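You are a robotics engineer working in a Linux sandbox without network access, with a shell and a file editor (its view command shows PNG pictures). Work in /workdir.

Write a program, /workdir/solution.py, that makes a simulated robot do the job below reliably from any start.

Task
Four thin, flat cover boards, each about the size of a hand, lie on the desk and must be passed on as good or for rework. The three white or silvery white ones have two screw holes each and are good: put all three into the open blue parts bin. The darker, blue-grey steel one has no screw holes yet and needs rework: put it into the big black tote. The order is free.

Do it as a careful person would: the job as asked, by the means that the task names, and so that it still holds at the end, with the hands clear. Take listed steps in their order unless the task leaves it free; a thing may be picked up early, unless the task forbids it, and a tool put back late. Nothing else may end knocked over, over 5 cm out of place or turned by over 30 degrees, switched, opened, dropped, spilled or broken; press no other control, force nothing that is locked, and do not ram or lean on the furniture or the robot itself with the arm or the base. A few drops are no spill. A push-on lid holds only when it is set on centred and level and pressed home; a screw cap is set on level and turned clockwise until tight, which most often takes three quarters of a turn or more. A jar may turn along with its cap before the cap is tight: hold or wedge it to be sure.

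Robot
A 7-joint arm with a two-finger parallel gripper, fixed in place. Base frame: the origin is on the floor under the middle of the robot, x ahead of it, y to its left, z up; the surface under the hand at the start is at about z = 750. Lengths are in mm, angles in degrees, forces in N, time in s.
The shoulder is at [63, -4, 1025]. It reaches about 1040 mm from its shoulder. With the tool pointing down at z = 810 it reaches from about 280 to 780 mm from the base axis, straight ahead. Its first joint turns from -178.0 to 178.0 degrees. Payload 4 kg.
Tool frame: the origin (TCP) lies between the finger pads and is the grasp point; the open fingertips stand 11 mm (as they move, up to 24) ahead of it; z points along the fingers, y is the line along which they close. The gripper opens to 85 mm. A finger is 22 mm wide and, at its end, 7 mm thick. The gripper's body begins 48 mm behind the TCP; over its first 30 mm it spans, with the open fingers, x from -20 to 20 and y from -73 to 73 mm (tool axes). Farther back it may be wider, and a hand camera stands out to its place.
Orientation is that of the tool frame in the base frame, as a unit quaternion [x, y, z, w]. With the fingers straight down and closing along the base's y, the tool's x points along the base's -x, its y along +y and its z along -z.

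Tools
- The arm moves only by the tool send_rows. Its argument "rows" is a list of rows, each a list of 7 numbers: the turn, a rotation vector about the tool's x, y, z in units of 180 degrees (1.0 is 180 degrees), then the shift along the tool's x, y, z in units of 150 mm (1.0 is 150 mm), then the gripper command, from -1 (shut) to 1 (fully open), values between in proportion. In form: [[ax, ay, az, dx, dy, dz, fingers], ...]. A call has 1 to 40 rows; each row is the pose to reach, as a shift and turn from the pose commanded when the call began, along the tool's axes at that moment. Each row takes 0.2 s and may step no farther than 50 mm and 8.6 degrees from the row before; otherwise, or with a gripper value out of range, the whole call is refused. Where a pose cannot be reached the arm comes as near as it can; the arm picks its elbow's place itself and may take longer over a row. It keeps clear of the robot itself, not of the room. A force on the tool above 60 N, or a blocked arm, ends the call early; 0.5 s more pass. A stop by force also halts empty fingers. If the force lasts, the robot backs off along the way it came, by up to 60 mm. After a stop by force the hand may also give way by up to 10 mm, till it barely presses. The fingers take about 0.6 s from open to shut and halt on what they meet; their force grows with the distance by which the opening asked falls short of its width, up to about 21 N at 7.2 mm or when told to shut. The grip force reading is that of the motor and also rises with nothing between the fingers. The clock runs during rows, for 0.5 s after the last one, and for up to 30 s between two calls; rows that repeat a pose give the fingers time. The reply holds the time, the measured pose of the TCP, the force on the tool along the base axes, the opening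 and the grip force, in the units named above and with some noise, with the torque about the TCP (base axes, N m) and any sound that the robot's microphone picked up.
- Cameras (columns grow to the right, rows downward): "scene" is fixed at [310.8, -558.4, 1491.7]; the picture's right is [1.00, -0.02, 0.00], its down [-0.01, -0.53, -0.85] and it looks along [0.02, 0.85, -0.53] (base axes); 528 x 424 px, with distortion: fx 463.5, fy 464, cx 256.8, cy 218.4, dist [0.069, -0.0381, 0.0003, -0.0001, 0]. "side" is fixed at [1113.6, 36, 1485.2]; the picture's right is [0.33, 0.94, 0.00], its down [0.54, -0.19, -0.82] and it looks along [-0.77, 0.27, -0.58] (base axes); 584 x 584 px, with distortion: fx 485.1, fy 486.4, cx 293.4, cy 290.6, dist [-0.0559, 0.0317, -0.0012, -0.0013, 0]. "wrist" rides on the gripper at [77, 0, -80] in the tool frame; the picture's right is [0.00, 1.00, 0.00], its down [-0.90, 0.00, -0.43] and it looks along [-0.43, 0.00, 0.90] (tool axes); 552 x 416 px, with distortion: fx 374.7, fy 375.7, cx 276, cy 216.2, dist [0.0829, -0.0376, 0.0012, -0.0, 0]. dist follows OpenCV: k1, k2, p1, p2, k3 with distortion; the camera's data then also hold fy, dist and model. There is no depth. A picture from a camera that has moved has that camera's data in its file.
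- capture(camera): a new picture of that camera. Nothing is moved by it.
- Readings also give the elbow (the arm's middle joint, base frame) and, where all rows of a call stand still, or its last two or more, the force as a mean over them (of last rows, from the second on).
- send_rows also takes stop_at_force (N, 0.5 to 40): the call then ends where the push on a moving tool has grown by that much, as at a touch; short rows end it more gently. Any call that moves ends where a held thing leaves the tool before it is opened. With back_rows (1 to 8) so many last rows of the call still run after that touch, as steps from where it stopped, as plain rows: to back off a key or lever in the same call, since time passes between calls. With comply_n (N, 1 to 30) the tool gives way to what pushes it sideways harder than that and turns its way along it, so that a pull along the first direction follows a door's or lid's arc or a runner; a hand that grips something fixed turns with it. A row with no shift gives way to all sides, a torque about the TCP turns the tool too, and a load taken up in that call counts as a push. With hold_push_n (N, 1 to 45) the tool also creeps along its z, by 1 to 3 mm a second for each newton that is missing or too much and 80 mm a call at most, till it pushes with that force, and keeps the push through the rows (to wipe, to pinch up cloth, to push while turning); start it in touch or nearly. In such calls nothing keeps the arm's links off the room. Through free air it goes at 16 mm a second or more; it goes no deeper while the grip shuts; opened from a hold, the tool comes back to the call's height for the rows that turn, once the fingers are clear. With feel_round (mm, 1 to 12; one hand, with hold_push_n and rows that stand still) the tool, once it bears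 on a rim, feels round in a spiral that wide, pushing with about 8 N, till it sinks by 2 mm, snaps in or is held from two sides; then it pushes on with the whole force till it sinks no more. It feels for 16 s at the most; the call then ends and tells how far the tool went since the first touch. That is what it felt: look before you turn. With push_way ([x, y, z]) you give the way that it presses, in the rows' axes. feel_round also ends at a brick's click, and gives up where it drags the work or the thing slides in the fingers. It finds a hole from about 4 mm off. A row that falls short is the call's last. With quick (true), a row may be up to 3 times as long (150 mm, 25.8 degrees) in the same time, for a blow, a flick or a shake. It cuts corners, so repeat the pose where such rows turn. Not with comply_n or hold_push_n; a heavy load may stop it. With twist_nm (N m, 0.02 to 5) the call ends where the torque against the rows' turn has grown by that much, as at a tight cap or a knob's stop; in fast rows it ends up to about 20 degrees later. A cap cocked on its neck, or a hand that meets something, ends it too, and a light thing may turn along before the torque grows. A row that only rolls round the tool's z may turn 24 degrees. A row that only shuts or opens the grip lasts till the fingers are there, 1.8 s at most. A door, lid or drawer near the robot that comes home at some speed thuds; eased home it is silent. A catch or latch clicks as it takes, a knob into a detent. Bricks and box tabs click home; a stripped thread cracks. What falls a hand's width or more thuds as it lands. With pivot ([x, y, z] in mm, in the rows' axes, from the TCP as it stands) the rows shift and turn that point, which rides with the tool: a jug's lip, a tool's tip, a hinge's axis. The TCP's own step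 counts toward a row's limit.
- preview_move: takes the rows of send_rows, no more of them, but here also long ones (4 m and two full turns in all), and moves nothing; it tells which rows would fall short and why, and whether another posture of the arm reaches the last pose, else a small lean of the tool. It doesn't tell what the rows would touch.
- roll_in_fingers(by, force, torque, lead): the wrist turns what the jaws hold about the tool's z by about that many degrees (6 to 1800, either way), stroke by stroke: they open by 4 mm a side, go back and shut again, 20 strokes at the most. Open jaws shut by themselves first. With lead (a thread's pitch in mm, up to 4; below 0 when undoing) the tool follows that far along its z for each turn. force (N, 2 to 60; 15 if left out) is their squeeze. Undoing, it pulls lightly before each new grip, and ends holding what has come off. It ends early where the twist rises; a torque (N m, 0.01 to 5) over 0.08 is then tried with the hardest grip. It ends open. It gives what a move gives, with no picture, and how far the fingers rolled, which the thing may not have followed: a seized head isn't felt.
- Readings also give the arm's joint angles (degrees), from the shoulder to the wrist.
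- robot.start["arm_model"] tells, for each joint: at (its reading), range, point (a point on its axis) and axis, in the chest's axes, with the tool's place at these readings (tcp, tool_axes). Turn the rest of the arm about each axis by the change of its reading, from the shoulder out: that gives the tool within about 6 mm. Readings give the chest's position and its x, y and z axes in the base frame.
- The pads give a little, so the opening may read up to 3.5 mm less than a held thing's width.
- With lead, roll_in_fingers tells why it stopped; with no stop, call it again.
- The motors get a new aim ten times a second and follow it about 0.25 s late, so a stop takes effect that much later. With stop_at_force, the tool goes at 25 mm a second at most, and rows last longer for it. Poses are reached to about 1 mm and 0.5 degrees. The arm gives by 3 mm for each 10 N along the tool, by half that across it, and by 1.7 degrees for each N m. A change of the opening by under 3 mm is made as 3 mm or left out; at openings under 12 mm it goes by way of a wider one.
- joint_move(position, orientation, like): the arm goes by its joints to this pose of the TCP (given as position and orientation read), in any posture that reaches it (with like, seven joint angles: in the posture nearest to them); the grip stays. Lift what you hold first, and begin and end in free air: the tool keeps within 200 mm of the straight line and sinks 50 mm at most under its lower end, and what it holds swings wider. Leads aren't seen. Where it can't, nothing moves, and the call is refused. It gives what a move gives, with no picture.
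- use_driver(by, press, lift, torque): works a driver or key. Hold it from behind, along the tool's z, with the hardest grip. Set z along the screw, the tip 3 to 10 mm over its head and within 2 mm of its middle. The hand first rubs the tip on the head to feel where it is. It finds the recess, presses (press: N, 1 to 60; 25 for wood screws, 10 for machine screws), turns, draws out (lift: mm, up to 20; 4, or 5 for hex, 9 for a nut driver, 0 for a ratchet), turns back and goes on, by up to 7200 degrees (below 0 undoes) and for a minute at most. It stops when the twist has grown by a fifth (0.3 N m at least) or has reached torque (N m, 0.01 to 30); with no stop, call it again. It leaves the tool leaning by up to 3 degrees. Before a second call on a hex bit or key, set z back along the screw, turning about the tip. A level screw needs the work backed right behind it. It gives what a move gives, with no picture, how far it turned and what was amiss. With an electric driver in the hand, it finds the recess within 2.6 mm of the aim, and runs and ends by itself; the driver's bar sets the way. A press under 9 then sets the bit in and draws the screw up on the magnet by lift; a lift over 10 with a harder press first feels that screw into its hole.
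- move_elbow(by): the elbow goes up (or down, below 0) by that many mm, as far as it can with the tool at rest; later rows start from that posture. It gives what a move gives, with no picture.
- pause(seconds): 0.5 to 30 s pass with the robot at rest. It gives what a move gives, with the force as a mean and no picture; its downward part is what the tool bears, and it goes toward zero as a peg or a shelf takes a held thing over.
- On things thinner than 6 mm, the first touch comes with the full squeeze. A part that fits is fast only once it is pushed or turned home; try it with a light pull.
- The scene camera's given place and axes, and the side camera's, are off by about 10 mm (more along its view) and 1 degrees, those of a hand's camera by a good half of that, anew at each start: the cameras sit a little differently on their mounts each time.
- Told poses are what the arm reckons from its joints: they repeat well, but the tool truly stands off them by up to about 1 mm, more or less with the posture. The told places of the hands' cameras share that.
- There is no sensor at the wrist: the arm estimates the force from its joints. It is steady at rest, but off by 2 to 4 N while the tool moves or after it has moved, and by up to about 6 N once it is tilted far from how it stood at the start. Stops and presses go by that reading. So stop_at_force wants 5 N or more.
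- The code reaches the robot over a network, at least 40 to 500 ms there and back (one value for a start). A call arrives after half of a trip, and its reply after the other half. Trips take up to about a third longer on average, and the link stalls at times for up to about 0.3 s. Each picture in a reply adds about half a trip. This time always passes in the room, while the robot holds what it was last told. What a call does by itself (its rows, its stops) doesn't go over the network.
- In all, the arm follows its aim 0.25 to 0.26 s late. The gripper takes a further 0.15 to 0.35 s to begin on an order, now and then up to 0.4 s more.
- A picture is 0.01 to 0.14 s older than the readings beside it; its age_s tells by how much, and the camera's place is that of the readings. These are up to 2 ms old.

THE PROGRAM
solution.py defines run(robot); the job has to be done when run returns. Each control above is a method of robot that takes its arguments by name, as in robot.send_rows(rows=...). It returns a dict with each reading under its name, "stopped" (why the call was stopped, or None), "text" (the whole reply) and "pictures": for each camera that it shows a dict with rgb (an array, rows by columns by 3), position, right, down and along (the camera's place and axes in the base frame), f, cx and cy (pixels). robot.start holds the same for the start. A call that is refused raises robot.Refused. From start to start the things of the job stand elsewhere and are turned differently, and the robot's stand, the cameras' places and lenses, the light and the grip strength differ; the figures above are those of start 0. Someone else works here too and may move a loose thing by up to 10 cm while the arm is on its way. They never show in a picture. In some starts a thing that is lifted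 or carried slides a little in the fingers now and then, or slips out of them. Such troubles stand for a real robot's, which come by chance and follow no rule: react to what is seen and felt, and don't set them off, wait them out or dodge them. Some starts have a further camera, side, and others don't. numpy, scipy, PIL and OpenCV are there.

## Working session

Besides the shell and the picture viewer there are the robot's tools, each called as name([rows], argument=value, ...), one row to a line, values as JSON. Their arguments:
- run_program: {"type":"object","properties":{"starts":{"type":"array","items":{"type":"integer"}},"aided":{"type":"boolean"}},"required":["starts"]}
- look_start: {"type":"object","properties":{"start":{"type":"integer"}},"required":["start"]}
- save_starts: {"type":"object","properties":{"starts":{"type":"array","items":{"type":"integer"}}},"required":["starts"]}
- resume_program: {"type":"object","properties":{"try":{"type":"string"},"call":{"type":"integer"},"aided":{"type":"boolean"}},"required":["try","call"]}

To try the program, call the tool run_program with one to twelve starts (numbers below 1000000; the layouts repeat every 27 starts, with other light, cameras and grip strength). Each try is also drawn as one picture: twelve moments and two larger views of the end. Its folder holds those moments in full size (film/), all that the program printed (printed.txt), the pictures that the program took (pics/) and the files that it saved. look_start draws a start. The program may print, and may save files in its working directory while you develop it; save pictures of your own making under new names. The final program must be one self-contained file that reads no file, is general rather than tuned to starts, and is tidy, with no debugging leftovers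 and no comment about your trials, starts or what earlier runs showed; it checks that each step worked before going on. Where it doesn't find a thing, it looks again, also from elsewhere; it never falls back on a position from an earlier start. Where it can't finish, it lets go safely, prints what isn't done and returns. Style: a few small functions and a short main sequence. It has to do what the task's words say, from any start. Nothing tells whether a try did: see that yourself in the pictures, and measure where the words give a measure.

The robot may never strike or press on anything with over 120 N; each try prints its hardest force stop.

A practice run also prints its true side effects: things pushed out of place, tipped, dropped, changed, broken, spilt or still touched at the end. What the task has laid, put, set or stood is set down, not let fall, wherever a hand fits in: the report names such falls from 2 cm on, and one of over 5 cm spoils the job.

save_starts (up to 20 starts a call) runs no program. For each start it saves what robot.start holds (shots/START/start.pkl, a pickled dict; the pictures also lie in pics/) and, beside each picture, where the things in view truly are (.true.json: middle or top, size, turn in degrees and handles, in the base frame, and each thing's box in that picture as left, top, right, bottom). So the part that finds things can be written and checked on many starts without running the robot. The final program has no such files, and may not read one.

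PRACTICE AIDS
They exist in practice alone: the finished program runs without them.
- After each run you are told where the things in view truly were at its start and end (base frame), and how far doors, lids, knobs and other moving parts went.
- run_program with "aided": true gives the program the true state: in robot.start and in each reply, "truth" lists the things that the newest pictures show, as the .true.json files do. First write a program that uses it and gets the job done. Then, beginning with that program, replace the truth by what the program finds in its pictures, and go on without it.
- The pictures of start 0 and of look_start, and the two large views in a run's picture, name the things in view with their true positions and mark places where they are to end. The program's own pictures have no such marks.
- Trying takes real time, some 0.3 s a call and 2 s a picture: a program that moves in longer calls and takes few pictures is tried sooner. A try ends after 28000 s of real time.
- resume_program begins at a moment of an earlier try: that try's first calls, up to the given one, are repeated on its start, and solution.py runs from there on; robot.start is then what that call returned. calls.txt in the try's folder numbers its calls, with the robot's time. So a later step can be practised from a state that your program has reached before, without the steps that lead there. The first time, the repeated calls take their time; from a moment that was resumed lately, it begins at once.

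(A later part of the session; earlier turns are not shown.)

```bash
cd /workdir && cat final.py | sed -n 430,900p; cat src/z_dev.py; cat build.sh
```

```text
    @property
    def position(self):
        return np.array(self.state['position'])

    @property
    def orientation(self):
        return Rotation.from_quat(self.state['orientation'])

    def follow(self, route, step=35, rest=1, **guard):
        """Go through the poses in rows of at most `step` mm; tell whether nothing stopped the arm."""
        path = path_through([self.pose, *route])
        path = path[1:] if len(path) > 1 else path
        places = np.vstack([self.position, path[:, :3]])
        turns = Rotation.concatenate([Rotation.from_quat([self.state['orientation']]), turns_of(path)])
        spans = np.maximum(norm(np.diff(places, axis=0), axis=1) / step, (turns[:-1].inv() * turns[1:]).magnitude() / .13)
        marks = np.r_[0, np.cumsum(spans + 1e-6)]
        times = np.r_[np.linspace(0, marks[-1], int(marks[-1]) + 2)[1:], [marks[-1]] * rest]
        places, turns = np.transpose([np.interp(times, marks, column) for column in places.T]), Slerp(marks, turns)(times)
        for part in np.array_split(np.arange(len(times)), -(-len(times) // 40)):
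            back = self.orientation.inv()
            rows = np.c_[(back * turns[part]).as_rotvec() / np.pi, back.apply(places[part] - self.position) / 150,
                         np.full(len(part), self.opening / 42.5 - 1)]
            self.state = self.robot.send_rows(rows=rows.tolist(), **guard)
            if self.state['stopped'] or norm(self.position - places[part[-1]]) > 10:
                miss = norm(path[:, :3] - self.position, axis=1) + 100 * (turns_of(path) * self.orientation.inv()).magnitude()
                self.pose = np.r_[self.position, path[miss.argmin(), 3:]]
                return False
        self.pose = path[-1]
        return True


# ---------------------------------------------------------------- planning

def walls(length, width, height, thick):
    return [box for side in (.5, -.5) for box in ((side * (length - thick), thick, width, 0, height),
                                                  (side * (width - thick) * 1j, length, thick, 0, height))]


SHAPES = {  # boxes: middle in the thing's own axes, length, width, bottom and top over the desk
    'bin': walls(250, 190, 90, 6),
    'tote': walls(336, 252, 170, 12),
    'monitor': [(30, 60, 1400, 60, 520)],
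    'drill': [(3, 110, 78, 0, 64), (-3, 86, 44, 60, 170), (-21, 134, 58, 163, 238), (77, 66, 48, 168, 218), (126, 40, 14, 186, 200)],
}
BOARD = [(0, LENGTH, WIDTH, -20, 20)]
HOLDERS = {True: ('bin', 90, 4), False: ('tote', 170, 7)}   # name, rim and floor over the desk


def boxes_of(shape, place, yaw):
    return [(place + middle * turn(yaw), turn(-yaw), np.array([length, width, top - bottom]) / 2, DESK + (top + bottom) / 2)
            for middle, length, width, bottom, top in shape]


def gaps(boxes, points):
    """The distance from each point to the nearest box; below zero inside one."""
    nearest = np.full(points.shape[:-1], 500.)
    for middle, unturn, half, level in boxes:
        beyond = abs(solid((flat(points) - middle) * unturn, points[..., 2] - level)) - half
        nearest = np.minimum(nearest, norm(beyond.clip(0), axis=-1) + beyond.max(-1).clip(max=0))
    return nearest


def hand(opening, offset=None):
    """Balls (x, y, z, radius in the tool's axes) that cover the hand, and a held board even if it swings down."""
    balls = [(0, 0, -z, 42) for z in range(100, 280, 35)] + [(0, 0, -WRIST, 62), (-38, 0, -92, 28), (80, 0, -92, 30)]
    for side in (1, -1):
        balls += [(0, side * (opening / 2 + 6), z, 14) for z in (4, -14)]
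        balls += [(x, side * (opening / 2 + 17), z, 16) for x in (-8, 8) for z in (-35, -55)]
        balls += [(0, side * 48, -78, 20), (0, side * 15, -72, 30), (52, side * 25, -150, 29)]
        if offset is not None:
            for x in (offset - 45, offset, offset + 45):
                balls += [(x, side * 22, 14, 16), (.65 * x, side * 22, 14 + .76 * x * np.sign(offset), 16)]
    return np.array(balls, float)


class Scene:
    """What stands on the desk, and where the desk is bare."""

    def __init__(self, things, views):
        self.things = things
        self.boxes = [box for name in things for box in boxes_of(SHAPES[name], *things[name])]
        self.holders = boxes_of([(0, 250, 190, -20, 20)], *things['bin']) + boxes_of([(0, 336, 252, -20, 20)], *things['tote'])
        self.sheet = Sheet((things['bin'][0] + things['tote'][0]) / 2, 700, 3)
        laid = [(view.laid(self.sheet, DESK), view.bright) for view in views]
        light = sum((rgb.min(2) > .62 * bright) & seen for (rgb, seen), bright in laid)
        self.bare = light > .35 * sum(seen for (_, seen), _ in laid)
        top = (self.bare | (gaps(self.holders, solid(self.sheet.places, DESK)) < 0)).astype(np.uint8)
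        top = cv2.morphologyEx(top, cv2.MORPH_CLOSE, cv2.getStructuringElement(cv2.MORPH_ELLIPSE, (41, 41)))
        self.inland = cv2.distanceTransform(top, cv2.DIST_L2, 5) * self.sheet.cell

    def room(self, path, balls):
        """The hand's clearance at each pose of a path."""
        points = path[:, None, :3] + balls[:, :3] @ turns_of(path).as_matrix().transpose(0, 2, 1)
        return (gaps(self.boxes, points) - balls[:, 3]).min(1)

    def on_desk(self, place):
        return self.sheet.read(self.inland, place) > 5 and gaps(self.holders, solid(place, DESK)) > 0

    def clutter(self, places):
        return 1 - self.sheet.read(self.bare, places).mean()


@dataclass
class Grip:
    """A way to take a board across its width, `offset` short of its middle so that a slip only tilts it."""
    board: Board
    flip: int
    offset: int
    opening: int
    merit: float = 0

    def pose(self, z):
        yaw = self.board.yaw + self.flip
        return pose_at(self.board.place - self.offset * turn(yaw), z, yaw)


def berth(scene, good, offset, twist=0):
    """The pose that lays a held board in its holder with the most room, and that room."""
    name, _, floor = HOLDERS[good]
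    place, yaw = scene.things[name]
    options = []
    for flip, shift in product((0, 180) if good else (90, 270), (0,) if good else (0, 12, -12, 24, -24)):
        pose = pose_at(place + (shift - offset) * turn(yaw + flip), DESK + floor + 16, yaw + flip)
        room = scene.room(path_through([pose, at_level(pose, ABOVE)]), hand(OPEN, offset)).min()
        cost = abs(shift) / 4 + abs(pose[3] - bearing(flat(pose)) - twist) / 40 + 100 * (twist_of(pose) > 160)
        options.append((min(room, 25) - cost, room, pose))
    return max(options, key=lambda option: option[0])[:0:-1]


def best_grip(scene, board, boards, failed=()):
    """The grip on a board with the most room around an upright hand, or None."""
    others = [box for other in boards if other is not board for box in boxes_of(BOARD, other.place, other.yaw)]
    grips = []
    for flip, offset, opening in product((0, 180), (32, -32, 40, -40, 20, -20), (OPEN, OPEN - 3)):
        grip = Grip(board, flip, offset, opening)
        pose = grip.pose(DESK + 13)
        tips = flat(pose) + (patch(22, 7, 4) + np.array([[1j], [-1j]]) * (opening / 2 + 3.5)) * turn(pose[3])
        gap = gaps(others, solid(tips, DESK)).min()
        if twist_of(pose) > 160 or not 300 < abs(flat(pose) - AXIS) < REACH - 5 or gap < 3:
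            continue
        room = scene.room(path_through([pose, at_level(pose, ABOVE)]), hand(opening)).min()
        misses = sum(abs(place - flat(pose)) < 15 for place in failed)
        if room > 14 and misses < 2:
            grip.merit = (min(room, 35) + 2 * min(gap, 8) - abs(abs(offset) - 32) - 8 * (offset < 0) - 3 * (OPEN - opening)
                          - twist_of(pose) / 30 - 25 * scene.clutter(tips) - 25 * misses)
            grips.append(grip)
    return max(grips, key=lambda grip: grip.merit, default=None)


def best_shift(scene, board, boards, failed):
    """Short slides over bare desk after which the board can be gripped, the best first."""
    others = [other for other in boards if other is not board]
    boxes = scene.boxes + [box for other in others for box in boxes_of(BOARD, other.place, other.yaw)]
    body = board.place + patch(LENGTH, WIDTH, 9) * turn(board.yaw)
    options = []
    for distance, heading in product((30, 60, 90, 130), range(0, 360, 20)):
        shift = distance * turn(heading)
        trail = body + shift * np.linspace(0, 1, 7)[:, None]
        gap = gaps(boxes, solid(trail, DESK + 2)).min(1)
        inland = scene.sheet.read(scene.inland, trail.mean(1))
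        if inland.min() < min(inland[0] - 3, 60) or gap[-1] < 5:
            continue
        grip = best_grip(scene, replace(board, place=board.place + shift), others, failed)
        if grip:
            rubbing = max(min(gap[0], 4) - gap.min(), 0)
            options.append((grip.merit - distance / 8 - 6 * rubbing - 150 * scene.clutter(trail[2:]), shift))
    return [shift for _, shift in sorted(options, key=lambda option: -option[0])]


def best_slide(scene, board, shift):
    """The way in, the way out and the room of a hand that presses on the board and shifts it."""
    options = []
    for yaw, lean, offset in product(range(0, 360, 30), (0, 15, -15, 30, -30), (0, 25, -25)):
        tip = pose_at(board.place + offset * turn(board.yaw), DESK + 5, yaw, lean)
        start = backed(tip, 24)
        end = pose_at(flat(start) + shift, start[2], yaw, lean)
        if max(twist_of(start), twist_of(end)) < 150:
            ways = [[pose, backed(pose, 170), at_level(backed(pose, 170), ABOVE)] for pose in (start, end)]
            room = scene.room(path_through(ways[0][::-1] + ways[1]), hand(NARROW)).min()
            options.append((min(room, 40) - abs(lean) / 4 - abs(offset) / 4 - twist_of(start) / 25, *ways, room))
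    return max(options, key=lambda option: option[0])[1:]


def best_route(scene, start, goal, offset=None):
    """Up, across and down with room to spare; a held board stays low and well inside the desk's edge."""
    balls, options = hand(OPEN, offset), []
    asides = [0] if offset is None else [0, *(size * turn(heading) for size in (70, 140) for heading in range(0, 360, 45))]
    for level, aside in product(range(DESK + 70, ABOVE + 61, 45), asides):
        rise = at_level(start, max(start[2], level)) + solid(aside, 0, 0, 0)
        route = [at_level(start, start[2] + 30)] * bool(aside) + [rise, at_level(goal, max(goal[2], level)), goal]
        path = path_through([start, *route])
        room = scene.room(path, balls)
        cost = len(path) + ((40 - room).clip(0) ** 2).sum() / 60
        if offset is not None:
            height = path[:, 2] - DESK
            inland = scene.sheet.read(scene.inland, flat(path) + offset * turn(path[:, 3]))
            cost += (height / 200 + (50 + .35 * height - inland).clip(0) / 10).sum()
        if room.min() > min(room[0], room[-1], 10) - 2:
            options.append((cost, route))
    return min(options, key=lambda option: option[0])[1] if options else None


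# ---------------------------------------------------------------- the job

class Job:
    """The steps of the job; each one tells whether it worked."""

    def __init__(self, robot):
        self.arm = Arm(robot)
        self.eyes = Eyes(self.arm)
        self.scene, self.held = None, None
        self.left = {True: 3, False: 1}
        self.expected, self.failed = [], []

    def travel(self, goal, step=38):
        """Go to a pose round all known things; take up again if the arm falls short on the way."""
        offset = self.held.offset if self.held else None
        for _ in range(4):
            route = best_route(self.scene, self.arm.pose, goal, offset) if self.scene else [goal]
            if route and self.arm.follow(route, step):
                return True
            if not route or self.arm.state['stopped']:
                break
        return False

    def look_from(self, pose):
        """The boards on the desk that show from that pose."""
        self.arm.opening = WIDE
        if self.scene and self.scene.room(pose[None], hand(WIDE)).min() < 20:
            return []
        self.travel(pose)
        boards = [board for board in find_boards(self.eyes.look()) if not self.scene or self.scene.on_desk(board.place)]
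        self.eyes.learn(boards)
        return boards

    def survey(self):
        """Sweep the desk, then look straight at the bin, the tote and the drill to place them."""
        self.travel(at_level(self.arm.pose, max(self.arm.pose[2], ABOVE)))
        first, fixed = len(self.eyes.told), View.of(self.arm.robot.capture(camera='scene')['pictures']['scene'])
        ahead = bearing(flat(fixed.place + fixed.axes[2] * (DESK - fixed.place[2]) / fixed.axes[2, 2]))
        wide, things = Sheet(AXIS + 400 * turn(ahead), 800, 6), {}
        for sweep in ((20, -8, -36), (-64, -22, 6, 34)):
            for swing in sweep:
                self.look_from(viewpoint(AXIS + 600 * turn(ahead + swing), 470, lean=-35))
            for name in ('drill', 'bin', 'tote'):
                if name not in things:
                    things.update(self.inspect(name, locate(name, [fixed] + self.eyes.views[first:], wide), first))
            if len(things) == 3:
                break
        if 'bin' not in things or 'tote' not in things:
            return False
        middle = .6 * things['bin'][0] + .4 * things['tote'][0]
        self.expected = [board.place for board in self.look_from(viewpoint(middle - 60 * turn(bearing(middle)), 470, 120, -10))]
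        views = self.eyes.views[first:]
        things = {name: locate(name, views, Sheet(place, 260, 3))[:2] for name, (place, _) in things.items()}
        things.update(find_monitor(views, things['bin'], Sheet(middle, 600, 5)))
        self.scene = Scene(things, views)
        return True

    def inspect(self, name, guess, first):
        """Look at a thing from above, and from other sides until it shows clearly."""
        place, _, score = guess
        z, height, lean, least, clear = INSPECT[name]
        for count, twist in enumerate((0, 50, -50), 1):
            if score < .15:
                break
            self.look_from(viewpoint(place, height, twist, lean, z))
            place, yaw, score = locate(name, self.eyes.views[first:], Sheet(place, 300, 4))
            if count >= least and score > clear:
                return {name: (place, yaw)}
        return {name: (place, yaw)} if score > .7 * clear else {}

    def search(self):
        """The boards that lie on the desk; while some are missing it is looked over from several places."""
        ends = self.scene.things['bin'][0], self.scene.things['tote'][0]
        middle = .6 * ends[0] + .4 * ends[1]
        looks = [(np.mean(self.expected) if self.expected else middle, 0)]
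        if any(self.left.values()):
            spots = [ends[0] + share * (ends[1] - ends[0]) - 90 * turn(bearing(middle)) for share in (.4, .15, .65, 0)]
            looks += [(place, twist) for twist in (0, 100, -100) for place in self.expected + spots]
        for place, twist in looks:
            boards = self.look_from(viewpoint(place, 430, twist))
            if any(self.misses(board) < 6 for board in boards):
                unseen = [place for place in self.expected if all(abs(place - board.place) > 105 for board in boards)]
                self.expected = [board.place for board in boards] + unseen[:max(sum(self.left.values()) - len(boards), 0)]
                return boards
        return []

    def misses(self, board):
        return sum(abs(place - board.place) < 48 for place in self.failed)

    def lower(self, z, force, slack):
        """Sink until the hand bears on something; feel again, harder, if that comes more than `slack` above z."""
        for limit in (force, force + 3, force + 7):
            holding = self.holding()
            self.arm.follow([at_level(self.arm.pose, z - 7)], step=4, stop_at_force=limit)
            if self.arm.position[2] < z + slack or holding and not self.holding():
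                break
        return self.arm.position[2] - z

    def holding(self):
        return abs(self.arm.state['grip_width'] - WIDTH) < 3.5

    def set_fingers(self, opening, rise=0):
        self.arm.opening = opening
        self.arm.follow([at_level(self.arm.pose, self.arm.position[2] + rise)], rest=4)

    def withdraw(self):
        self.arm.follow([at_level(self.arm.pose, self.arm.pose[2] + 25)], step=10, rest=0)
        self.travel(at_level(self.arm.pose, max(self.arm.pose[2], ABOVE)))

    def pick(self, grip):
        """Come down on a board, checking twice that it still lies there, and shut the fingers on it."""
        self.arm.opening = grip.opening
        for height, shift, swing in ((170, 10, 5), (38, 4, 2)):
            pose = grip.pose(DESK + height)
            if not (self.travel(pose) if height > 100 else self.arm.follow([pose], step=20)):
                return False
            seen = self.eyes.track(grip.board, shift, swing)
            if height < 100 and not grip.board.good:
                seen.good = False
            if seen.score < (.55 if seen.good != grip.board.good else .3 if height > 100 else .22):
                return False
            grip.board = seen
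        self.eyes.touches += 1
        self.arm.follow([grip.pose(DESK + 30)], step=5)
        if self.lower(DESK + 13, 6, 1.8) > 8:
            return False
        self.set_fingers(SHUT, rise=1.5)
        if not self.holding():
            self.set_fingers(grip.opening, rise=2)
            return False
        self.held = grip
        return True

    def put(self, pose, clear):
        """Carry the held board over a pose and lay it down there; tell whether it is down."""
        if self.travel(at_level(pose, clear), step=30) and self.holding():
            self.arm.follow([at_level(pose, pose[2] + 25)], step=5, rest=0, stop_at_force=12)
            if self.holding():
                self.lower(pose[2], 7, 14)
            if self.arm.position[2] < pose[2] + 28:
                self.set_fingers(OPEN - 2)
                self.held = None
                return True
        return False

    def deliver(self, grip):
        """Take a board to its holder. If it can't go in it is laid back; if it slips out it is looked for."""
        if not self.pick(grip):
            self.failed.append(flat(grip.pose(DESK)))
            return self.withdraw()
        good, start = grip.board.good, grip.pose(DESK + 16)
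        self.expected = [place for place in self.expected if abs(place - grip.board.place) > 30]
        self.arm.follow([at_level(self.arm.pose, DESK + 45)], step=10, rest=0)
        pose, _ = berth(self.scene, good, grip.offset, start[3] - bearing(flat(start)))
        if self.holding() and self.put(pose, DESK + HOLDERS[good][1] + 60):
            self.left[good] = max(self.left[good] - 1, 0)
        elif self.holding():
            self.put(start, DESK + 100)
            self.expected.append(grip.board.place)
            self.withdraw()
            self.survey()
        else:
            self.expected.append(flat(self.arm.pose))
        if self.held and not self.holding():
            self.held = None
        self.withdraw()

    def slide(self, board, boards):
        """Press on a board that can't be gripped where it lies and slide it to where it can."""
        for shift in best_shift(self.scene, board, boards, self.failed)[:4]:
            way_in, way_out, room = best_slide(self.scene, board, shift)
            if room > 10:
                break
        else:
            return False
        self.arm.opening = NARROW
        self.eyes.touches += 1
        hover = at_level(way_in[0], way_in[0][2] + 22)
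        if self.travel(way_in[2]) and self.arm.follow([way_in[1], hover], step=15) and self.lower(way_in[0][2], 6, 9) < 16:
            press = dict(hold_push_n=9, push_way=self.arm.orientation.inv().apply([0, 0, -1]).tolist())
            self.arm.follow([self.arm.pose], rest=4, **press)
            if self.arm.follow([at_level(way_out[0], self.arm.position[2])], step=6, **press):
                self.expected = [place + shift * (abs(place - board.place) < 30) for place in self.expected]
        way = min(way_in, way_out, key=lambda way: norm(way[0][:3] - self.arm.position))
        self.arm.follow([at_level(self.arm.pose, self.arm.pose[2] + 12), *way[1:]], step=20)
        return True

    def handle(self, boards):
        """Deliver the board that is easiest to grip; if none can be gripped, slide one free."""
        open_boards = [board for board in boards if self.misses(board) < 6]
        grips = [grip for board in open_boards if self.misses(board) < 3 and (grip := best_grip(self.scene, board, boards, self.failed))]
        if grips:
            return self.deliver(max(grips, key=lambda grip: grip.merit + 12 * grip.board.good))
        board = min(open_boards, key=self.misses)
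        self.failed += [board.place] * (1 if self.slide(board, boards) else 3)


def run(robot):
    job = Job(robot)
    try:
        if job.survey():
            for _ in range(24):
                boards = job.search()
                if not boards:
                    break
                job.handle(boards)
    except robot.Refused as refusal:
        print('The robot refused a move:', refusal)
    for good, count in job.left.items():
        if count:
            print(f'Not done: {count} board(s) not seen into the {HOLDERS[good][0]}.')


# DEV
import pickle as _pk, time as _tm, traceback as _tb
_LOG = []; _RUN = run
def _f(x):
    if isinstance(x, Grip): return f'grip({_f(x.board)} f{x.flip} o{x.offset} w{x.opening} m{x.merit:.0f})'
    if isinstance(x, Board): return f"{'sw'[bool(x.good)]}({x.place.real:.0f},{x.place.imag:.0f},{x.yaw:.0f} s{x.score:.2f})"
    if isinstance(x, (complex, np.complexfloating)): return f'({x.real:.0f},{x.imag:.0f})'
    if isinstance(x, (float, np.floating)): return f'{x:.2f}' if abs(x) < 2 else f'{x:.1f}' if abs(x) < 30 else f'{x:.0f}'
    if isinstance(x, dict): return ' '.join(f'{k}{_f(v)}' for k, v in x.items())
    if isinstance(x, (list, tuple, np.ndarray)): return '[' + ' '.join(_f(v) for v in x) + ']'
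    return str(x)
_OUT = []
def _say(*a): _OUT.append(' '.join(x if isinstance(x, str) else _f(x) for x in a))
def _wrap(owner, name, show):
    old = getattr(owner, name) if owner else globals()[name]
    def new(*a, **k):
        r = old(*a, **k); show(r, *a, **k); return r
    setattr(owner, name, new) if owner else globals().__setitem__(name, new)
_EV = []
def _follow(r, arm, route, step=35, rest=1, **g):
    s = arm.state; err = np.degrees((turns_of(arm.pose) * arm.orientation.inv()).magnitude()[0])
    _say('   go', len(route), route[-1], '->', s['position'], s['force'], s['grip_width'], s['clock'], (s['stopped'] or '')[:70])
    if not r and not g or 'left the tool' in (s['stopped'] or '') or err > 3:
        _say('   TEXT', s['joint angles'], [l for l in s['text'].split('\n') if 'row' in l])
        _EV.append(('LOST' if 'left the tool' in (s['stopped'] or '') else 'STOP' if s['stopped'] else 'short' if not r else 'turn') + _f(s['position']))
_wrap(Arm, 'follow', _follow)
_wrap(Job, 'look_from', lambda r, j, p: _say('look', len(j.eyes.told) - 1, r, j.eyes.error))
_wrap(Job, 'inspect', lambda r, j, n, g, f: _say('inspect', n, g, r))
_wrap(None, 'locate', lambda r, n, v, s: _say('  locate', n, r))
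_wrap(Job, 'survey', lambda r, j: (_say('survey', r, j.scene.things if j.scene else None), _EV.append('survey' if r else 'NOSURVEY')))
_wrap(Eyes, 'track', lambda r, e, b, s, w: _say('track', len(e.told) - 1, b, '->', r, e.error))
_wrap(Job, 'pick', lambda r, j, g: (_say('pick', r, g), _EV.append(('pick' if r else 'MISS') + 'sw'[bool(g.board.good)])))
_wrap(Job, 'put', lambda r, j, p, c: (_say('put', r, p, j.arm.position), _EV.append(f'put{j.arm.position[2] - p[2]:.0f}' if r else 'NOPUT')))
_wrap(Job, 'slide', lambda r, j, b, bs: (_say('slide', r, b), _EV.append('slide' if r else 'NOSLIDE')))
_wrap(None, 'best_slide', lambda r, s, b, sh: _say('  best_slide', sh, r[0][0], r[2]))
_wrap(None, 'berth', lambda r, *a: _say('  berth', r))
_wrap(Eyes, 'look', lambda r, e: _LOG.append((e.told[-1], e.error, e.arm.state)))
_JOB = []
_wrap(Job, '__init__', lambda r, j, robot: _JOB.append(j))
def run(robot):
    t0 = _tm.process_time()
    try:
        _RUN(robot)
    except Exception:
        print(_tb.format_exc()[-500:])
    finally:
        print(' '.join(_EV), f'cpu{_tm.process_time() - t0:.0f}')
        open('trace.txt', 'w').write('\n'.join(_OUT))
        _pk.dump(([(vars(v), e, s) for v, e, s in _LOG], _JOB[0].scene and _JOB[0].scene.things), open('views.pkl', 'wb'))
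#!/bin/bash
cd /workdir; cat src/a_head.py src/b_see.py src/c_arm.py src/d_plan.py src/e_job.py > final.py
if [ "$1" = final ]; then cp final.py solution.py; else cat final.py src/z_dev.py > solution.py; fi
python -c "import solution" && wc -l final.py
```

```bash
cd /workdir && ls runs | tail -8; ls runs/015*; for d in runs/015*; do echo $d; grep -n -B6 -A3 -E "pick False|TEXT" $d/trace.txt | cut -c1-220; done
```

```text
013_start22
013_start3
013_start8
014_start7
014_start8
015_start21
015_start7
015_start8
runs/015_start21:
calls.txt
film
film.png
pics
printed.txt
solution.py
trace.txt
views.pkl

runs/015_start7:
calls.txt
film
film.png
pics
printed.txt
solution.py
trace.txt
views.pkl

runs/015_start8:
calls.txt
film
film.png
pics
printed.txt
solution.py
trace.txt
views.pkl
runs/015_start21
31-  locate monitor [(670,422) 45 0.78]
32-survey True drill[(583,55) 140] bin[(693,194) 134] tote[(39,668) 48] monitor[(670,422) 45]
33-   go 3 [381 345 1075 47 -25.0] -> [381 345 1075] [-0.80 0.90 -1.40] 85 51 
34-look 8 [w(531,367,129 s1.21) w(287,288,27 s1.00) s(391,434,110 s0.68)] [-3.7 -1.96 7.2 0.25 -0.18 0.60]
35-   go 3 [259 273 920 27.0 0.00] -> [258 272 921] [-0.20 -0.90 -0.30] 80 55 
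36-track 9 w(287,288,27 s1.00) -> w(277,282,27 s0.23) [-3.7 -3.0 6.9 0.35 -0.18 0.58]
37:pick False grip(w(287,288,27 s1.00) f0 o32 w80 m50)
38-   go 1 [259 273 945 27.0 0.00] -> [260 274 945] [-0.30 -0.20 -0.10] 80 56 
39-   go 3 [259 273 1060 27.0 0.00] -> [259 273 1060] [-0.60 -0.20 -0.70] 80 58 
40-   go 3 [381 340 1075 47 -25.0] -> [382 340 1074] [-1.40 0.90 -0.70] 85 60 
runs/015_start7
52-   go 3 [470 468 1075 49 -25.0] -> [469 468 1074] [0.00 -1.60 -2.1] 85 83 
53-look 11 [w(468,415,134 s1.24) s(509,575,134 s0.73)] [4.9 1.43 -4.4 0.19 -0.21 -0.15]
54-   go 3 [490 392 920 134 0.00] -> [490 392 920] [-1.40 -0.10 -0.60] 80 88 
55-track 12 w(468,415,134 s1.24) -> w(468,415,134 s1.27) [4.8 1.42 -4.4 0.19 -0.22 -0.14]
56-   go 1 [490 392 788 134 0.00] -> [492 392 788] [0.10 -0.60 1.00] 80 90 
57-track 13 w(468,415,134 s1.27) -> w(470,417,131 s0.08) [4.8 1.42 -4.4 0.19 -0.22 -0.14]
58:pick False grip(w(468,415,134 s1.27) f0 o32 w80 m48)
59-   go 1 [490 392 813 134 0.00] -> [490 392 814] [-1.40 -0.90 -1.50] 80 92 
60-   go 3 [490 392 1060 134 0.00] -> [490 392 1061] [-0.60 0.50 -0.80] 80 94 
61-   go 3 [468 471 1075 49 -25.0] -> [468 472 1075] [-0.50 -0.70 0.40] 85 98 
--
84-   go 3 [508 574 1060 120 0.00] -> [508 575 1059] [-0.70 0.20 -1.30] 15.9 142 
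85-   go 2 [509 576 801 120 0.00] -> [510 574 801] [1.00 -0.30 -1.40] 15.9 147 
86-   go 1 [509 576 772 120 0.00] -> [509 576 778] [-1.80 -0.80 -0.40] 15.9 149 stopped in row 9: the force on the tool changed by as much as was aske
87-   go 1 [509 576 778 120 0.00] -> [510 577 778] [-3.5 -3.0 8.9] 16.4 151 
88-   go 1 [486 556 778 120 0.00] -> [490 559 777] [2.0 2.6 9.9] 16.8 153 
89-   go 3 [486 556 1060 120 0.00] -> [486 558 1049] [-0.90 -0.60 -0.40] 15.9 157 
90:   TEXT [53 58 2.9 12.8 -2.8 100 68] []
91-slide True s(509,576,134 s0.84)
92-   go 3 [467 531 1075 53 -25.0] -> [466 531 1075] [-0.90 -1.30 -0.30] 85 159 
93-look 18 [s(489,557,134 s0.83) s(545,632,45 s0.45)] [4.7 1.31 -4.4 0.20 -0.24 -0.15]
runs/015_start8
```

View /workdir/runs/015_start7/film.png

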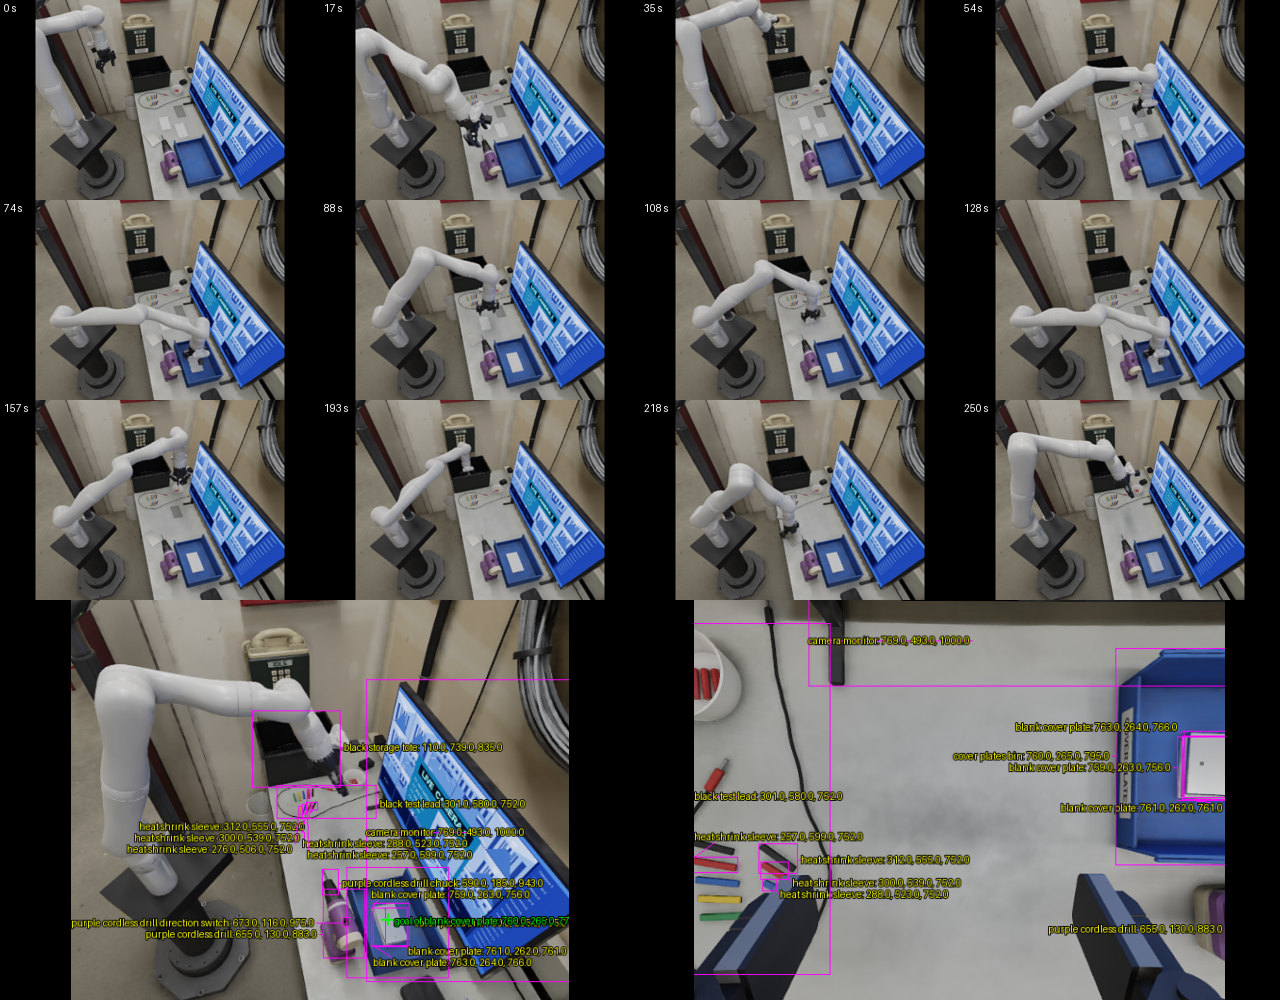

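run_program(starts=[111,123,125,121,110,134])

```text
start 111: the program ran to its end; ended at 298 s after 141 calls; force stops 0; side effects: none; picture: runs/016_start111/film.png
truly, at the start (base frame, mm): blank cover plate middle [415.0, 326.0, 752.0], turned 140.0 degrees; cover plates bin middle [725.0, 301.0, 795.0], turned -135.0 degrees; steel blank plate middle [445.0, 513.0, 751.0], turned -4.0 degrees; black storage tote middle [74.0, 774.0, 835.0], turned -132.0 degrees; blank cover plate middle [568.0, 414.0, 752.0], turned -65.0 degrees; blank cover plate middle [494.0, 224.0, 752.0], turned -55.0 degrees; purple cordless drill chuck middle [555.0, 221.0, 943.0], turned to -0.0 degrees (shut 0.0, open 360.0); heat shrink sleeve middle [240.0, 542.0, 752.0], turned -69.0 degrees; heat shrink sleeve middle [252.0, 558.0, 752.0], turned -73.0 degrees; heat shrink sleeve middle [264.0, 574.0, 752.0], turned -77.0 degrees; heat shrink sleeve middle [185.0, 586.0, 752.0], turned -43.0 degrees
truly, at the end (base frame, mm): blank cover plate middle [727.0, 300.0, 756.0], turned 44.0 degrees; cover plates bin middle [725.0, 301.0, 795.0], turned -135.0 degrees; steel blank plate middle [71.0, 774.0, 758.0], turned -40.0 degrees; black storage tote middle [74.0, 774.0, 835.0], turned -132.0 degrees; blank cover plate middle [728.0, 299.0, 761.0], turned -136.0 degrees; blank cover plate middle [727.0, 299.0, 766.0], turned -136.0 degrees; purple cordless drill chuck middle [555.0, 221.0, 943.0], turned to -0.0 degrees (shut 0.0, open 360.0); camera monitor middle [734.0, 529.0, 1000.0], turned -45.0 degrees; purple cordless drill direction switch middle [638.0, 151.0, 975.0], turned to 20.0 degrees (shut -20.0, open 20.0); heat shrink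 sleeve middle [276.0, 590.0, 752.0], turned -81.0 degrees; heat shrink sleeve middle [264.0, 574.0, 752.0], turned -77.0 degrees; heat shrink sleeve middle [252.0, 558.0, 752.0], turned -73.0 degrees; heat shrink sleeve middle [240.0, 542.0, 752.0], turned -69.0 degrees; purple cordless drill middle [620.0, 166.0, 883.0], turned -130.0 degrees; black test lead middle [265.0, 615.0, 752.0]; heat shrink sleeve middle [221.0, 634.0, 752.0], turned -55.0 degrees
truly, parts that move: purple cordless drill chuck turns from 0 (shut) to 360 (open) degrees: -0 at the start, -0 to -0 on the way, -0 at the end; telephone one key slides from 0 (shut) to 3 (open) mm: -0 at the start, -0 to -0 on the way, -0 at the end; purple cordless drill direction switch turns from -20 (shut) to 20 (open) degrees: 20 at the start, 20 to 20 on the way, 20 at the end; stubby impact driver chuck turns from 0 (shut) to 360 (open) degrees: -0 at the start, -0 to -0 on the way, -0 at the end; monitor power key slides from 0 (shut) to 3 (open) mm: -0 at the start, -0 to -0 on the way, -0 at the end; telephone two key slides from 0 (shut) to 3 (open) mm: -0 at the start, -0 to -0 on the way, -0 at the end; telephone three key slides from 0 (shut) to 3 (open) mm: -0 at the start, -0 to -0 on the way, -0 at the end; telephone four key slides from 0 (shut) to 3 (open) mm: -0 at the start, -0 to -0 on the way, -0 at the end
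survey pickw LOST[396 302 793] pickw put-0 picks LOST[386 546 892] NOPUT picks LOST[379 556 874] NOPUT picks LOST[50 796 797] put24 slide pickw put5 slide pickw put10 cpu43

start 123: the program ran to its end; ended at 244 s after 112 calls; force stops 0; side effects: none; picture: runs/016_start123/film.png
truly, at the start (base frame, mm): blank cover plate middle [256.0, 365.0, 752.0], turned -97.0 degrees; cover plates bin middle [689.0, 265.0, 795.0], turned -135.0 degrees; steel blank plate middle [381.0, 474.0, 751.0], turned -40.0 degrees; black storage tote middle [39.0, 739.0, 835.0], turned -132.0 degrees; blank cover plate middle [484.0, 438.0, 752.0], turned 137.0 degrees; blank cover plate middle [460.0, 237.0, 752.0], turned -132.0 degrees; purple cordless drill chuck middle [519.0, 185.0, 943.0], turned to -0.0 degrees (shut 0.0, open 360.0); purple cordless drill direction switch middle [602.0, 116.0, 975.0], turned to 20.0 degrees (shut -20.0, open 20.0); purple cordless drill trigger middle [571.0, 141.0, 901.0], slid to -0.0 (shut 0.0, open 8.0); purple cordless drill middle [585.0, 130.0, 883.0], turned -130.0 degrees
truly, at the end (base frame, mm): blank cover plate middle [694.0, 263.0, 756.0], turned -134.0 degrees; cover plates bin middle [690.0, 266.0, 795.0], turned -135.0 degrees; steel blank plate middle [31.0, 744.0, 758.0], turned -42.0 degrees; black storage tote middle [39.0, 739.0, 835.0], turned -132.0 degrees; blank cover plate middle [689.0, 264.0, 761.0], turned 46.0 degrees; blank cover plate middle [690.0, 265.0, 766.0], turned -135.0 degrees; purple cordless drill chuck middle [519.0, 185.0, 943.0], turned to -0.0 degrees (shut 0.0, open 360.0); camera monitor middle [698.0, 493.0, 1000.0], turned -45.0 degrees; purple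 cordless drill trigger middle [571.0, 141.0, 901.0], slid to -0.0 (shut 0.0, open 8.0); purple cordless drill direction switch middle [602.0, 116.0, 975.0], turned to 20.0 degrees (shut -20.0, open 20.0); heat shrink sleeve middle [241.0, 555.0, 752.0], turned -81.0 degrees; heat shrink sleeve middle [229.0, 539.0, 752.0], turned -77.0 degrees; heat shrink sleeve middle [217.0, 523.0, 752.0], turned -73.0 degrees; heat shrink sleeve middle [205.0, 506.0, 752.0], turned -69.0 degrees; purple cordless drill middle [585.0, 130.0, 883.0], turned -130.0 degrees; black test lead middle [230.0, 580.0, 752.0]
truly, parts that move: purple cordless drill chuck turns from 0 (shut) to 360 (open) degrees: -0 at the start, -0 to -0 on the way, -0 at the end; purple cordless drill direction switch turns from -20 (shut) to 20 (open) degrees: 20 at the start, 20 to 20 on the way, 20 at the end; purple cordless drill trigger slides from 0 (shut) to 8 (open) mm: -0 at the start, -0 to -0 on the way, -0 at the end; monitor power key slides from 0 (shut) to 3 (open) mm: -0 at the start, -0 to -0 on the way, -0 at the end; stubby impact driver chuck turns from 0 (shut) to 360 (open) degrees: -0 at the start, -0 to -0 on the way, -0 at the end; telephone one key slides from 0 (shut) to 3 (open) mm: -0 at the start, -0 to -0 on the way, -0 at the end; telephone two key slides from 0 (shut) to 3 (open) mm: -0 at the start, -0 to -0 on the way, -0 at the end; telephone three key slides from 0 (shut) to 3 (open) mm: -0 at the start, -0 to -0 on the way, -0 at the end
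survey LOST[283 359 767] pickw put1 MISSs MISSw picks put1 pickw put6 slide pickw put10 cpu38

start 125: the program ran to its end; ended at 239 s after 96 calls; force stops 0; side effects: none; picture: runs/016_start125/film.png
truly, at the start (base frame, mm): blank cover plate middle [304.0, 406.0, 752.0], turned -134.0 degrees; cover plates bin middle [725.0, 301.0, 795.0], turned -135.0 degrees; steel blank plate middle [422.0, 525.0, 751.0], turned -172.0 degrees; black storage tote middle [74.0, 774.0, 835.0], turned -132.0 degrees; blank cover plate middle [494.0, 432.0, 752.0], turned -46.0 degrees; blank cover plate middle [510.0, 257.0, 752.0], turned 177.0 degrees; heat shrink sleeve middle [240.0, 542.0, 752.0], turned -69.0 degrees; heat shrink sleeve middle [252.0, 558.0, 752.0], turned -73.0 degrees; heat shrink sleeve middle [185.0, 585.0, 752.0], turned -43.0 degrees; heat shrink sleeve middle [264.0, 574.0, 752.0], turned -77.0 degrees; heat shrink sleeve middle [197.0, 602.0, 752.0], turned -47.0 degrees
truly, at the end (base frame, mm): blank cover plate middle [728.0, 298.0, 761.0], turned -135.0 degrees; cover plates bin middle [725.0, 301.0, 795.0], turned -135.0 degrees; steel blank plate middle [73.0, 777.0, 758.0], turned 137.0 degrees; black storage tote middle [74.0, 774.0, 835.0], turned -132.0 degrees; blank cover plate middle [730.0, 297.0, 756.0], turned -134.0 degrees; blank cover plate middle [727.0, 298.0, 766.0], turned -135.0 degrees; purple cordless drill chuck middle [555.0, 220.0, 943.0], turned to -0.0 degrees (shut 0.0, open 360.0); camera monitor middle [734.0, 529.0, 1000.0], turned -45.0 degrees; purple cordless drill trigger middle [607.0, 177.0, 901.0], slid to -0.0 (shut 0.0, open 8.0); purple cordless drill direction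 switch middle [638.0, 151.0, 975.0], turned to 20.0 degrees (shut -20.0, open 20.0); heat shrink sleeve middle [276.0, 590.0, 752.0], turned -81.0 degrees; heat shrink sleeve middle [264.0, 574.0, 752.0], turned -77.0 degrees; heat shrink sleeve middle [252.0, 558.0, 752.0], turned -73.0 degrees; heat shrink sleeve middle [240.0, 542.0, 752.0], turned -69.0 degrees; purple cordless drill middle [620.0, 166.0, 883.0], turned -130.0 degrees; black test lead middle [265.0, 615.0, 752.0]
truly, parts that move: telephone one key slides from 0 (shut) to 3 (open) mm: -0 at the start, -0 to -0 on the way, -0 at the end; telephone two key slides from 0 (shut) to 3 (open) mm: -0 at the start, -0 to -0 on the way, -0 at the end; purple cordless drill chuck turns from 0 (shut) to 360 (open) degrees: -0 at the start, -0 to -0 on the way, -0 at the end; purple cordless drill direction switch turns from -20 (shut) to 20 (open) degrees: 20 at the start, 20 to 20 on the way, 20 at the end; purple cordless drill trigger slides from 0 (shut) to 8 (open) mm: -0 at the start, -0 to -0 on the way, -0 at the end; stubby impact driver chuck turns from 0 (shut) to 360 (open) degrees: -0 at the start, -0 to -0 on the way, -0 at the end; monitor power key slides from 0 (shut) to 3 (open) mm: -0 at the start, -0 to -0 on the way, -0 at the end; telephone three key slides from 0 (shut) to 3 (open) mm: -0 at the start, -0 to -0 on the way, -0 at the end
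survey pickw put0 pickw put7 picks put7 slide pickw put10 cpu35

start 121: the program ran to its end; ended at 254 s after 103 calls; force stops 0; side effects: none; picture: runs/016_start121/film.png
truly, at the start (base frame, mm): blank cover plate middle [450.0, 88.0, 752.0], turned -93.0 degrees; cover plates bin middle [675.0, -250.0, 795.0], turned 180.0 degrees; steel blank plate middle [656.0, 108.0, 751.0], turned 152.0 degrees; black storage tote middle [550.0, 545.0, 835.0], turned -177.0 degrees; blank cover plate middle [670.0, -20.0, 752.0], turned 180.0 degrees; blank cover plate middle [532.0, -44.0, 752.0], turned -38.0 degrees; heat shrink sleeve middle [503.0, 263.0, 752.0], turned -114.0 degrees; heat shrink sleeve middle [495.0, 333.0, 752.0], turned -88.0 degrees; heat shrink sleeve middle [523.0, 266.0, 752.0], turned -118.0 degrees; heat shrink sleeve middle [515.0, 336.0, 752.0], turned -92.0 degrees
truly, at the end (base frame, mm): blank cover plate middle [676.0, -252.0, 756.0], turned 180.0 degrees; cover plates bin middle [675.0, -250.0, 795.0], turned 180.0 degrees; steel blank plate middle [549.0, 545.0, 758.0], turned 93.0 degrees; black storage tote middle [550.0, 545.0, 835.0], turned -177.0 degrees; blank cover plate middle [674.0, -252.0, 766.0], turned -179.0 degrees; blank cover plate middle [676.0, -251.0, 761.0], turned 1.0 degrees; purple cordless drill chuck middle [498.0, -187.0, 943.0], turned to -0.0 degrees (shut 0.0, open 360.0); camera monitor middle [842.0, -95.0, 1000.0], turned -90.0 degrees; purple cordless drill direction switch middle [507.0, -294.0, 975.0], turned to 20.0 degrees (shut -20.0, open 20.0); heat shrink sleeve middle [563.0, 272.0, 752.0], turned -126.0 degrees; heat shrink sleeve middle [543.0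, 269.0, 752.0], turned -122.0 degrees; heat shrink sleeve middle [523.0, 266.0, 752.0], turned -118.0 degrees; heat shrink sleeve middle [503.0, 263.0, 752.0], turned -114.0 degrees; purple cordless drill middle [505.0, -272.0, 883.0], turned -175.0 degrees; black test lead middle [573.0, 297.0, 752.0]; heat shrink sleeve middle [555.0, 342.0, 752.0], turned -100.0 degrees
truly, parts that move: purple cordless drill chuck turns from 0 (shut) to 360 (open) degrees: -0 at the start, -0 to -0 on the way, -0 at the end; purple cordless drill direction switch turns from -20 (shut) to 20 (open) degrees: 20 at the start, 20 to 20 on the way, 20 at the end; stubby impact driver chuck turns from 0 (shut) to 360 (open) degrees: -0 at the start, -0 to -0 on the way, -0 at the end; monitor power key slides from 0 (shut) to 3 (open) mm: -0 at the start, -0 to -0 on the way, -0 at the end; telephone one key slides from 0 (shut) to 3 (open) mm: -0 at the start, -0 to -0 on the way, -0 at the end; telephone two key slides from 0 (shut) to 3 (open) mm: -0 at the start, -0 to -0 on the way, -0 at the end; telephone three key slides from 0 (shut) to 3 (open) mm: -0 at the start, -0 to -0 on the way, -0 at the end; telephone four key slides from 0 (shut) to 3 (open) mm: -0 at the start, -0 to -0 on the way, -0 at the end
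survey pickw put0 MISSw pickw put5 picks put3 slide pickw put10 cpu34

start 110: the program ran to its end; ended at 297 s after 131 calls; force stops 0; side effects: none; picture: runs/016_start110/film.png
truly, at the start (base frame, mm): blank cover plate middle [434.0, 399.0, 752.0], turned -59.0 degrees; cover plates bin middle [760.0, 265.0, 795.0], turned -135.0 degrees; steel blank plate middle [493.0, 548.0, 751.0], turned 136.0 degrees; black storage tote middle [109.0, 739.0, 835.0], turned -132.0 degrees; blank cover plate middle [602.0, 385.0, 752.0], turned -51.0 degrees; blank cover plate middle [486.0, 199.0, 752.0], turned 3.0 degrees
truly, at the end (base frame, mm): blank cover plate middle [763.0, 264.0, 756.0], turned -135.0 degrees; cover plates bin middle [760.0, 265.0, 795.0], turned -135.0 degrees; steel blank plate middle [98.0, 747.0, 758.0], turned 138.0 degrees; black storage tote middle [109.0, 739.0, 835.0], turned -132.0 degrees; blank cover plate middle [763.0, 262.0, 761.0], turned -136.0 degrees; blank cover plate middle [762.0, 264.0, 766.0], turned 44.0 degrees; purple cordless drill chuck middle [590.0, 185.0, 943.0], turned to -0.0 degrees (shut 0.0, open 360.0); camera monitor middle [769.0, 493.0, 1000.0], turned -45.0 degrees; purple cordless drill trigger middle [642.0, 142.0, 901.0], slid to -0.0 (shut 0.0, open 8.0); purple cordless drill direction switch middle [673.0, 116.0, 975.0], turned to 20.0 degrees (shut -20.0, open 20.0); heat shrink sleeve middle [312.0, 555.0, 752.0], turned -81.0 degrees; heat shrink sleeve middle [300.0, 539.0, 752.0], turned -77.0 degrees; heat shrink sleeve middle [288.0, 523.0, 752.0], turned -73.0 degrees; heat shrink sleeve middle [276.0, 506.0, 752.0], turned -69.0 degrees; black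 test lead middle [301.0, 580.0, 752.0]; purple cordless drill middle [655.0, 130.0, 883.0], turned -130.0 degrees
truly, parts that move: telephone one key slides from 0 (shut) to 3 (open) mm: -0 at the start, -0 to -0 on the way, -0 at the end; telephone four key slides from 0 (shut) to 3 (open) mm: -0 at the start, -0 to -0 on the way, -0 at the end; telephone seven key slides from 0 (shut) to 3 (open) mm: -0 at the start, -0 to -0 on the way, -0 at the end; telephone two key slides from 0 (shut) to 3 (open) mm: -0 at the start, -0 to -0 on the way, -0 at the end; telephone five key slides from 0 (shut) to 3 (open) mm: -0 at the start, -0 to -0 on the way, -0 at the end; telephone star key slides from 0 (shut) to 3 (open) mm: -0 at the start, -0 to -0 on the way, -0 at the end; purple cordless drill chuck turns from 0 (shut) to 360 (open) degrees: -0 at the start, -0 to -0 on the way, -0 at the end; purple cordless drill direction switch turns from -20 (shut) to 20 (open) degrees: 20 at the start, 20 to 20 on the way, 20 at the end
survey pickw LOST[457 433 893] NOPUT LOST[394 380 764] pickw put2 picks put0 slide pickw put6 slide pickw LOST[467 309 793] pickw put12 cpu41

start 134: the program ran to its end; ended at 222 s after 97 calls; force stops 0; side effects: none; picture: runs/016_start134/film.png
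truly, at the start (base frame, mm): blank cover plate middle [327.0, 373.0, 752.0], turned -127.0 degrees; cover plates bin middle [689.0, 195.0, 795.0], turned -135.0 degrees; steel blank plate middle [417.0, 460.0, 751.0], turned -45.0 degrees; black storage tote middle [39.0, 668.0, 835.0], turned -132.0 degrees; blank cover plate middle [574.0, 359.0, 752.0], turned -129.0 degrees; blank cover plate middle [429.0, 248.0, 752.0], turned 101.0 degrees; heat shrink sleeve middle [150.0, 479.0, 752.0], turned -43.0 degrees; heat shrink sleeve middle [205.0, 436.0, 752.0], turned -69.0 degrees; heat shrink sleeve middle [162.0, 496.0, 752.0], turned -47.0 degrees; heat shrink sleeve middle [217.0, 452.0, 752.0], turned -73.0 degrees; heat shrink sleeve middle [174.0, 512.0, 752.0], turned -51.0 degrees; heat shrink sleeve middle [229.0, 468.0, 752.0], turned -77.0 degrees; heat shrink sleeve middle [186.0, 528.0, 752.0], turned -55.0 degrees; heat shrink sleeve middle [241.0, 484.0, 752.0], turned -81.0 degrees; black test lead middle [230.0, 509.0, 752.0]; heat shrink sleeve middle [198.0, 545.0, 752.0], turned -59.0 degrees
truly, at the end (base frame, mm): blank cover plate middle [689.0, 192.0, 761.0], turned -136.0 degrees; cover plates bin middle [689.0, 195.0, 795.0], turned -135.0 degrees; steel blank plate middle [29.0, 675.0, 758.0], turned -42.0 degrees; black storage tote middle [39.0, 668.0, 835.0], turned -132.0 degrees; blank cover plate middle [688.0, 194.0, 766.0], turned -136.0 degrees; blank cover plate middle [692.0, 190.0, 756.0], turned 45.0 degrees; purple cordless drill chuck middle [519.0, 114.0, 943.0], turned to -0.0 degrees (shut 0.0, open 360.0); camera monitor middle [698.0, 423.0, 1000.0], turned -45.0 degrees; purple cordless drill direction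 switch middle [602.0, 45.0, 975.0], turned to 20.0 degrees (shut -20.0, open 20.0); heat shrink sleeve middle [241.0, 484.0, 752.0], turned -81.0 degrees; heat shrink sleeve middle [229.0, 468.0, 752.0], turned -77.0 degrees; heat shrink sleeve middle [217.0, 452.0, 752.0], turned -73.0 degrees; heat shrink sleeve middle [205.0, 436.0, 752.0], turned -69.0 degrees; black test lead middle [230.0, 509.0, 752.0]; purple cordless drill middle [585.0, 60.0, 883.0], turned -130.0 degrees; heat shrink sleeve middle [186.0, 528.0, 752.0], turned -55.0 degrees
truly, parts that move: telephone one key slides from 0 (shut) to 3 (open) mm: -0 at the start, -0 to -0 on the way, -0 at the end; telephone four key slides from 0 (shut) to 3 (open) mm: -0 at the start, -0 to -0 on the way, -0 at the end; telephone two key slides from 0 (shut) to 3 (open) mm: -0 at the start, -0 to -0 on the way, -0 at the end; telephone seven key slides from 0 (shut) to 3 (open) mm: -0 at the start, -0 to -0 on the way, -0 at the end; telephone five key slides from 0 (shut) to 3 (open) mm: -0 at the start, -0 to -0 on the way, -0 at the end; telephone eight key slides from 0 (shut) to 3 (open) mm: -0 at the start, -0 to -0 on the way, -0 at the end; telephone three key slides from 0 (shut) to 3 (open) mm: -0 at the start, -0 to -0 on the way, -0 at the end; telephone star key slides from 0 (shut) to 3 (open) mm: -0 at the start, -0 to -0 on the way, -0 at the end
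survey pickw put0 pickw put6 pickw LOST[496 379 922] NOPUT pickw put10 picks put0 cpu31
```

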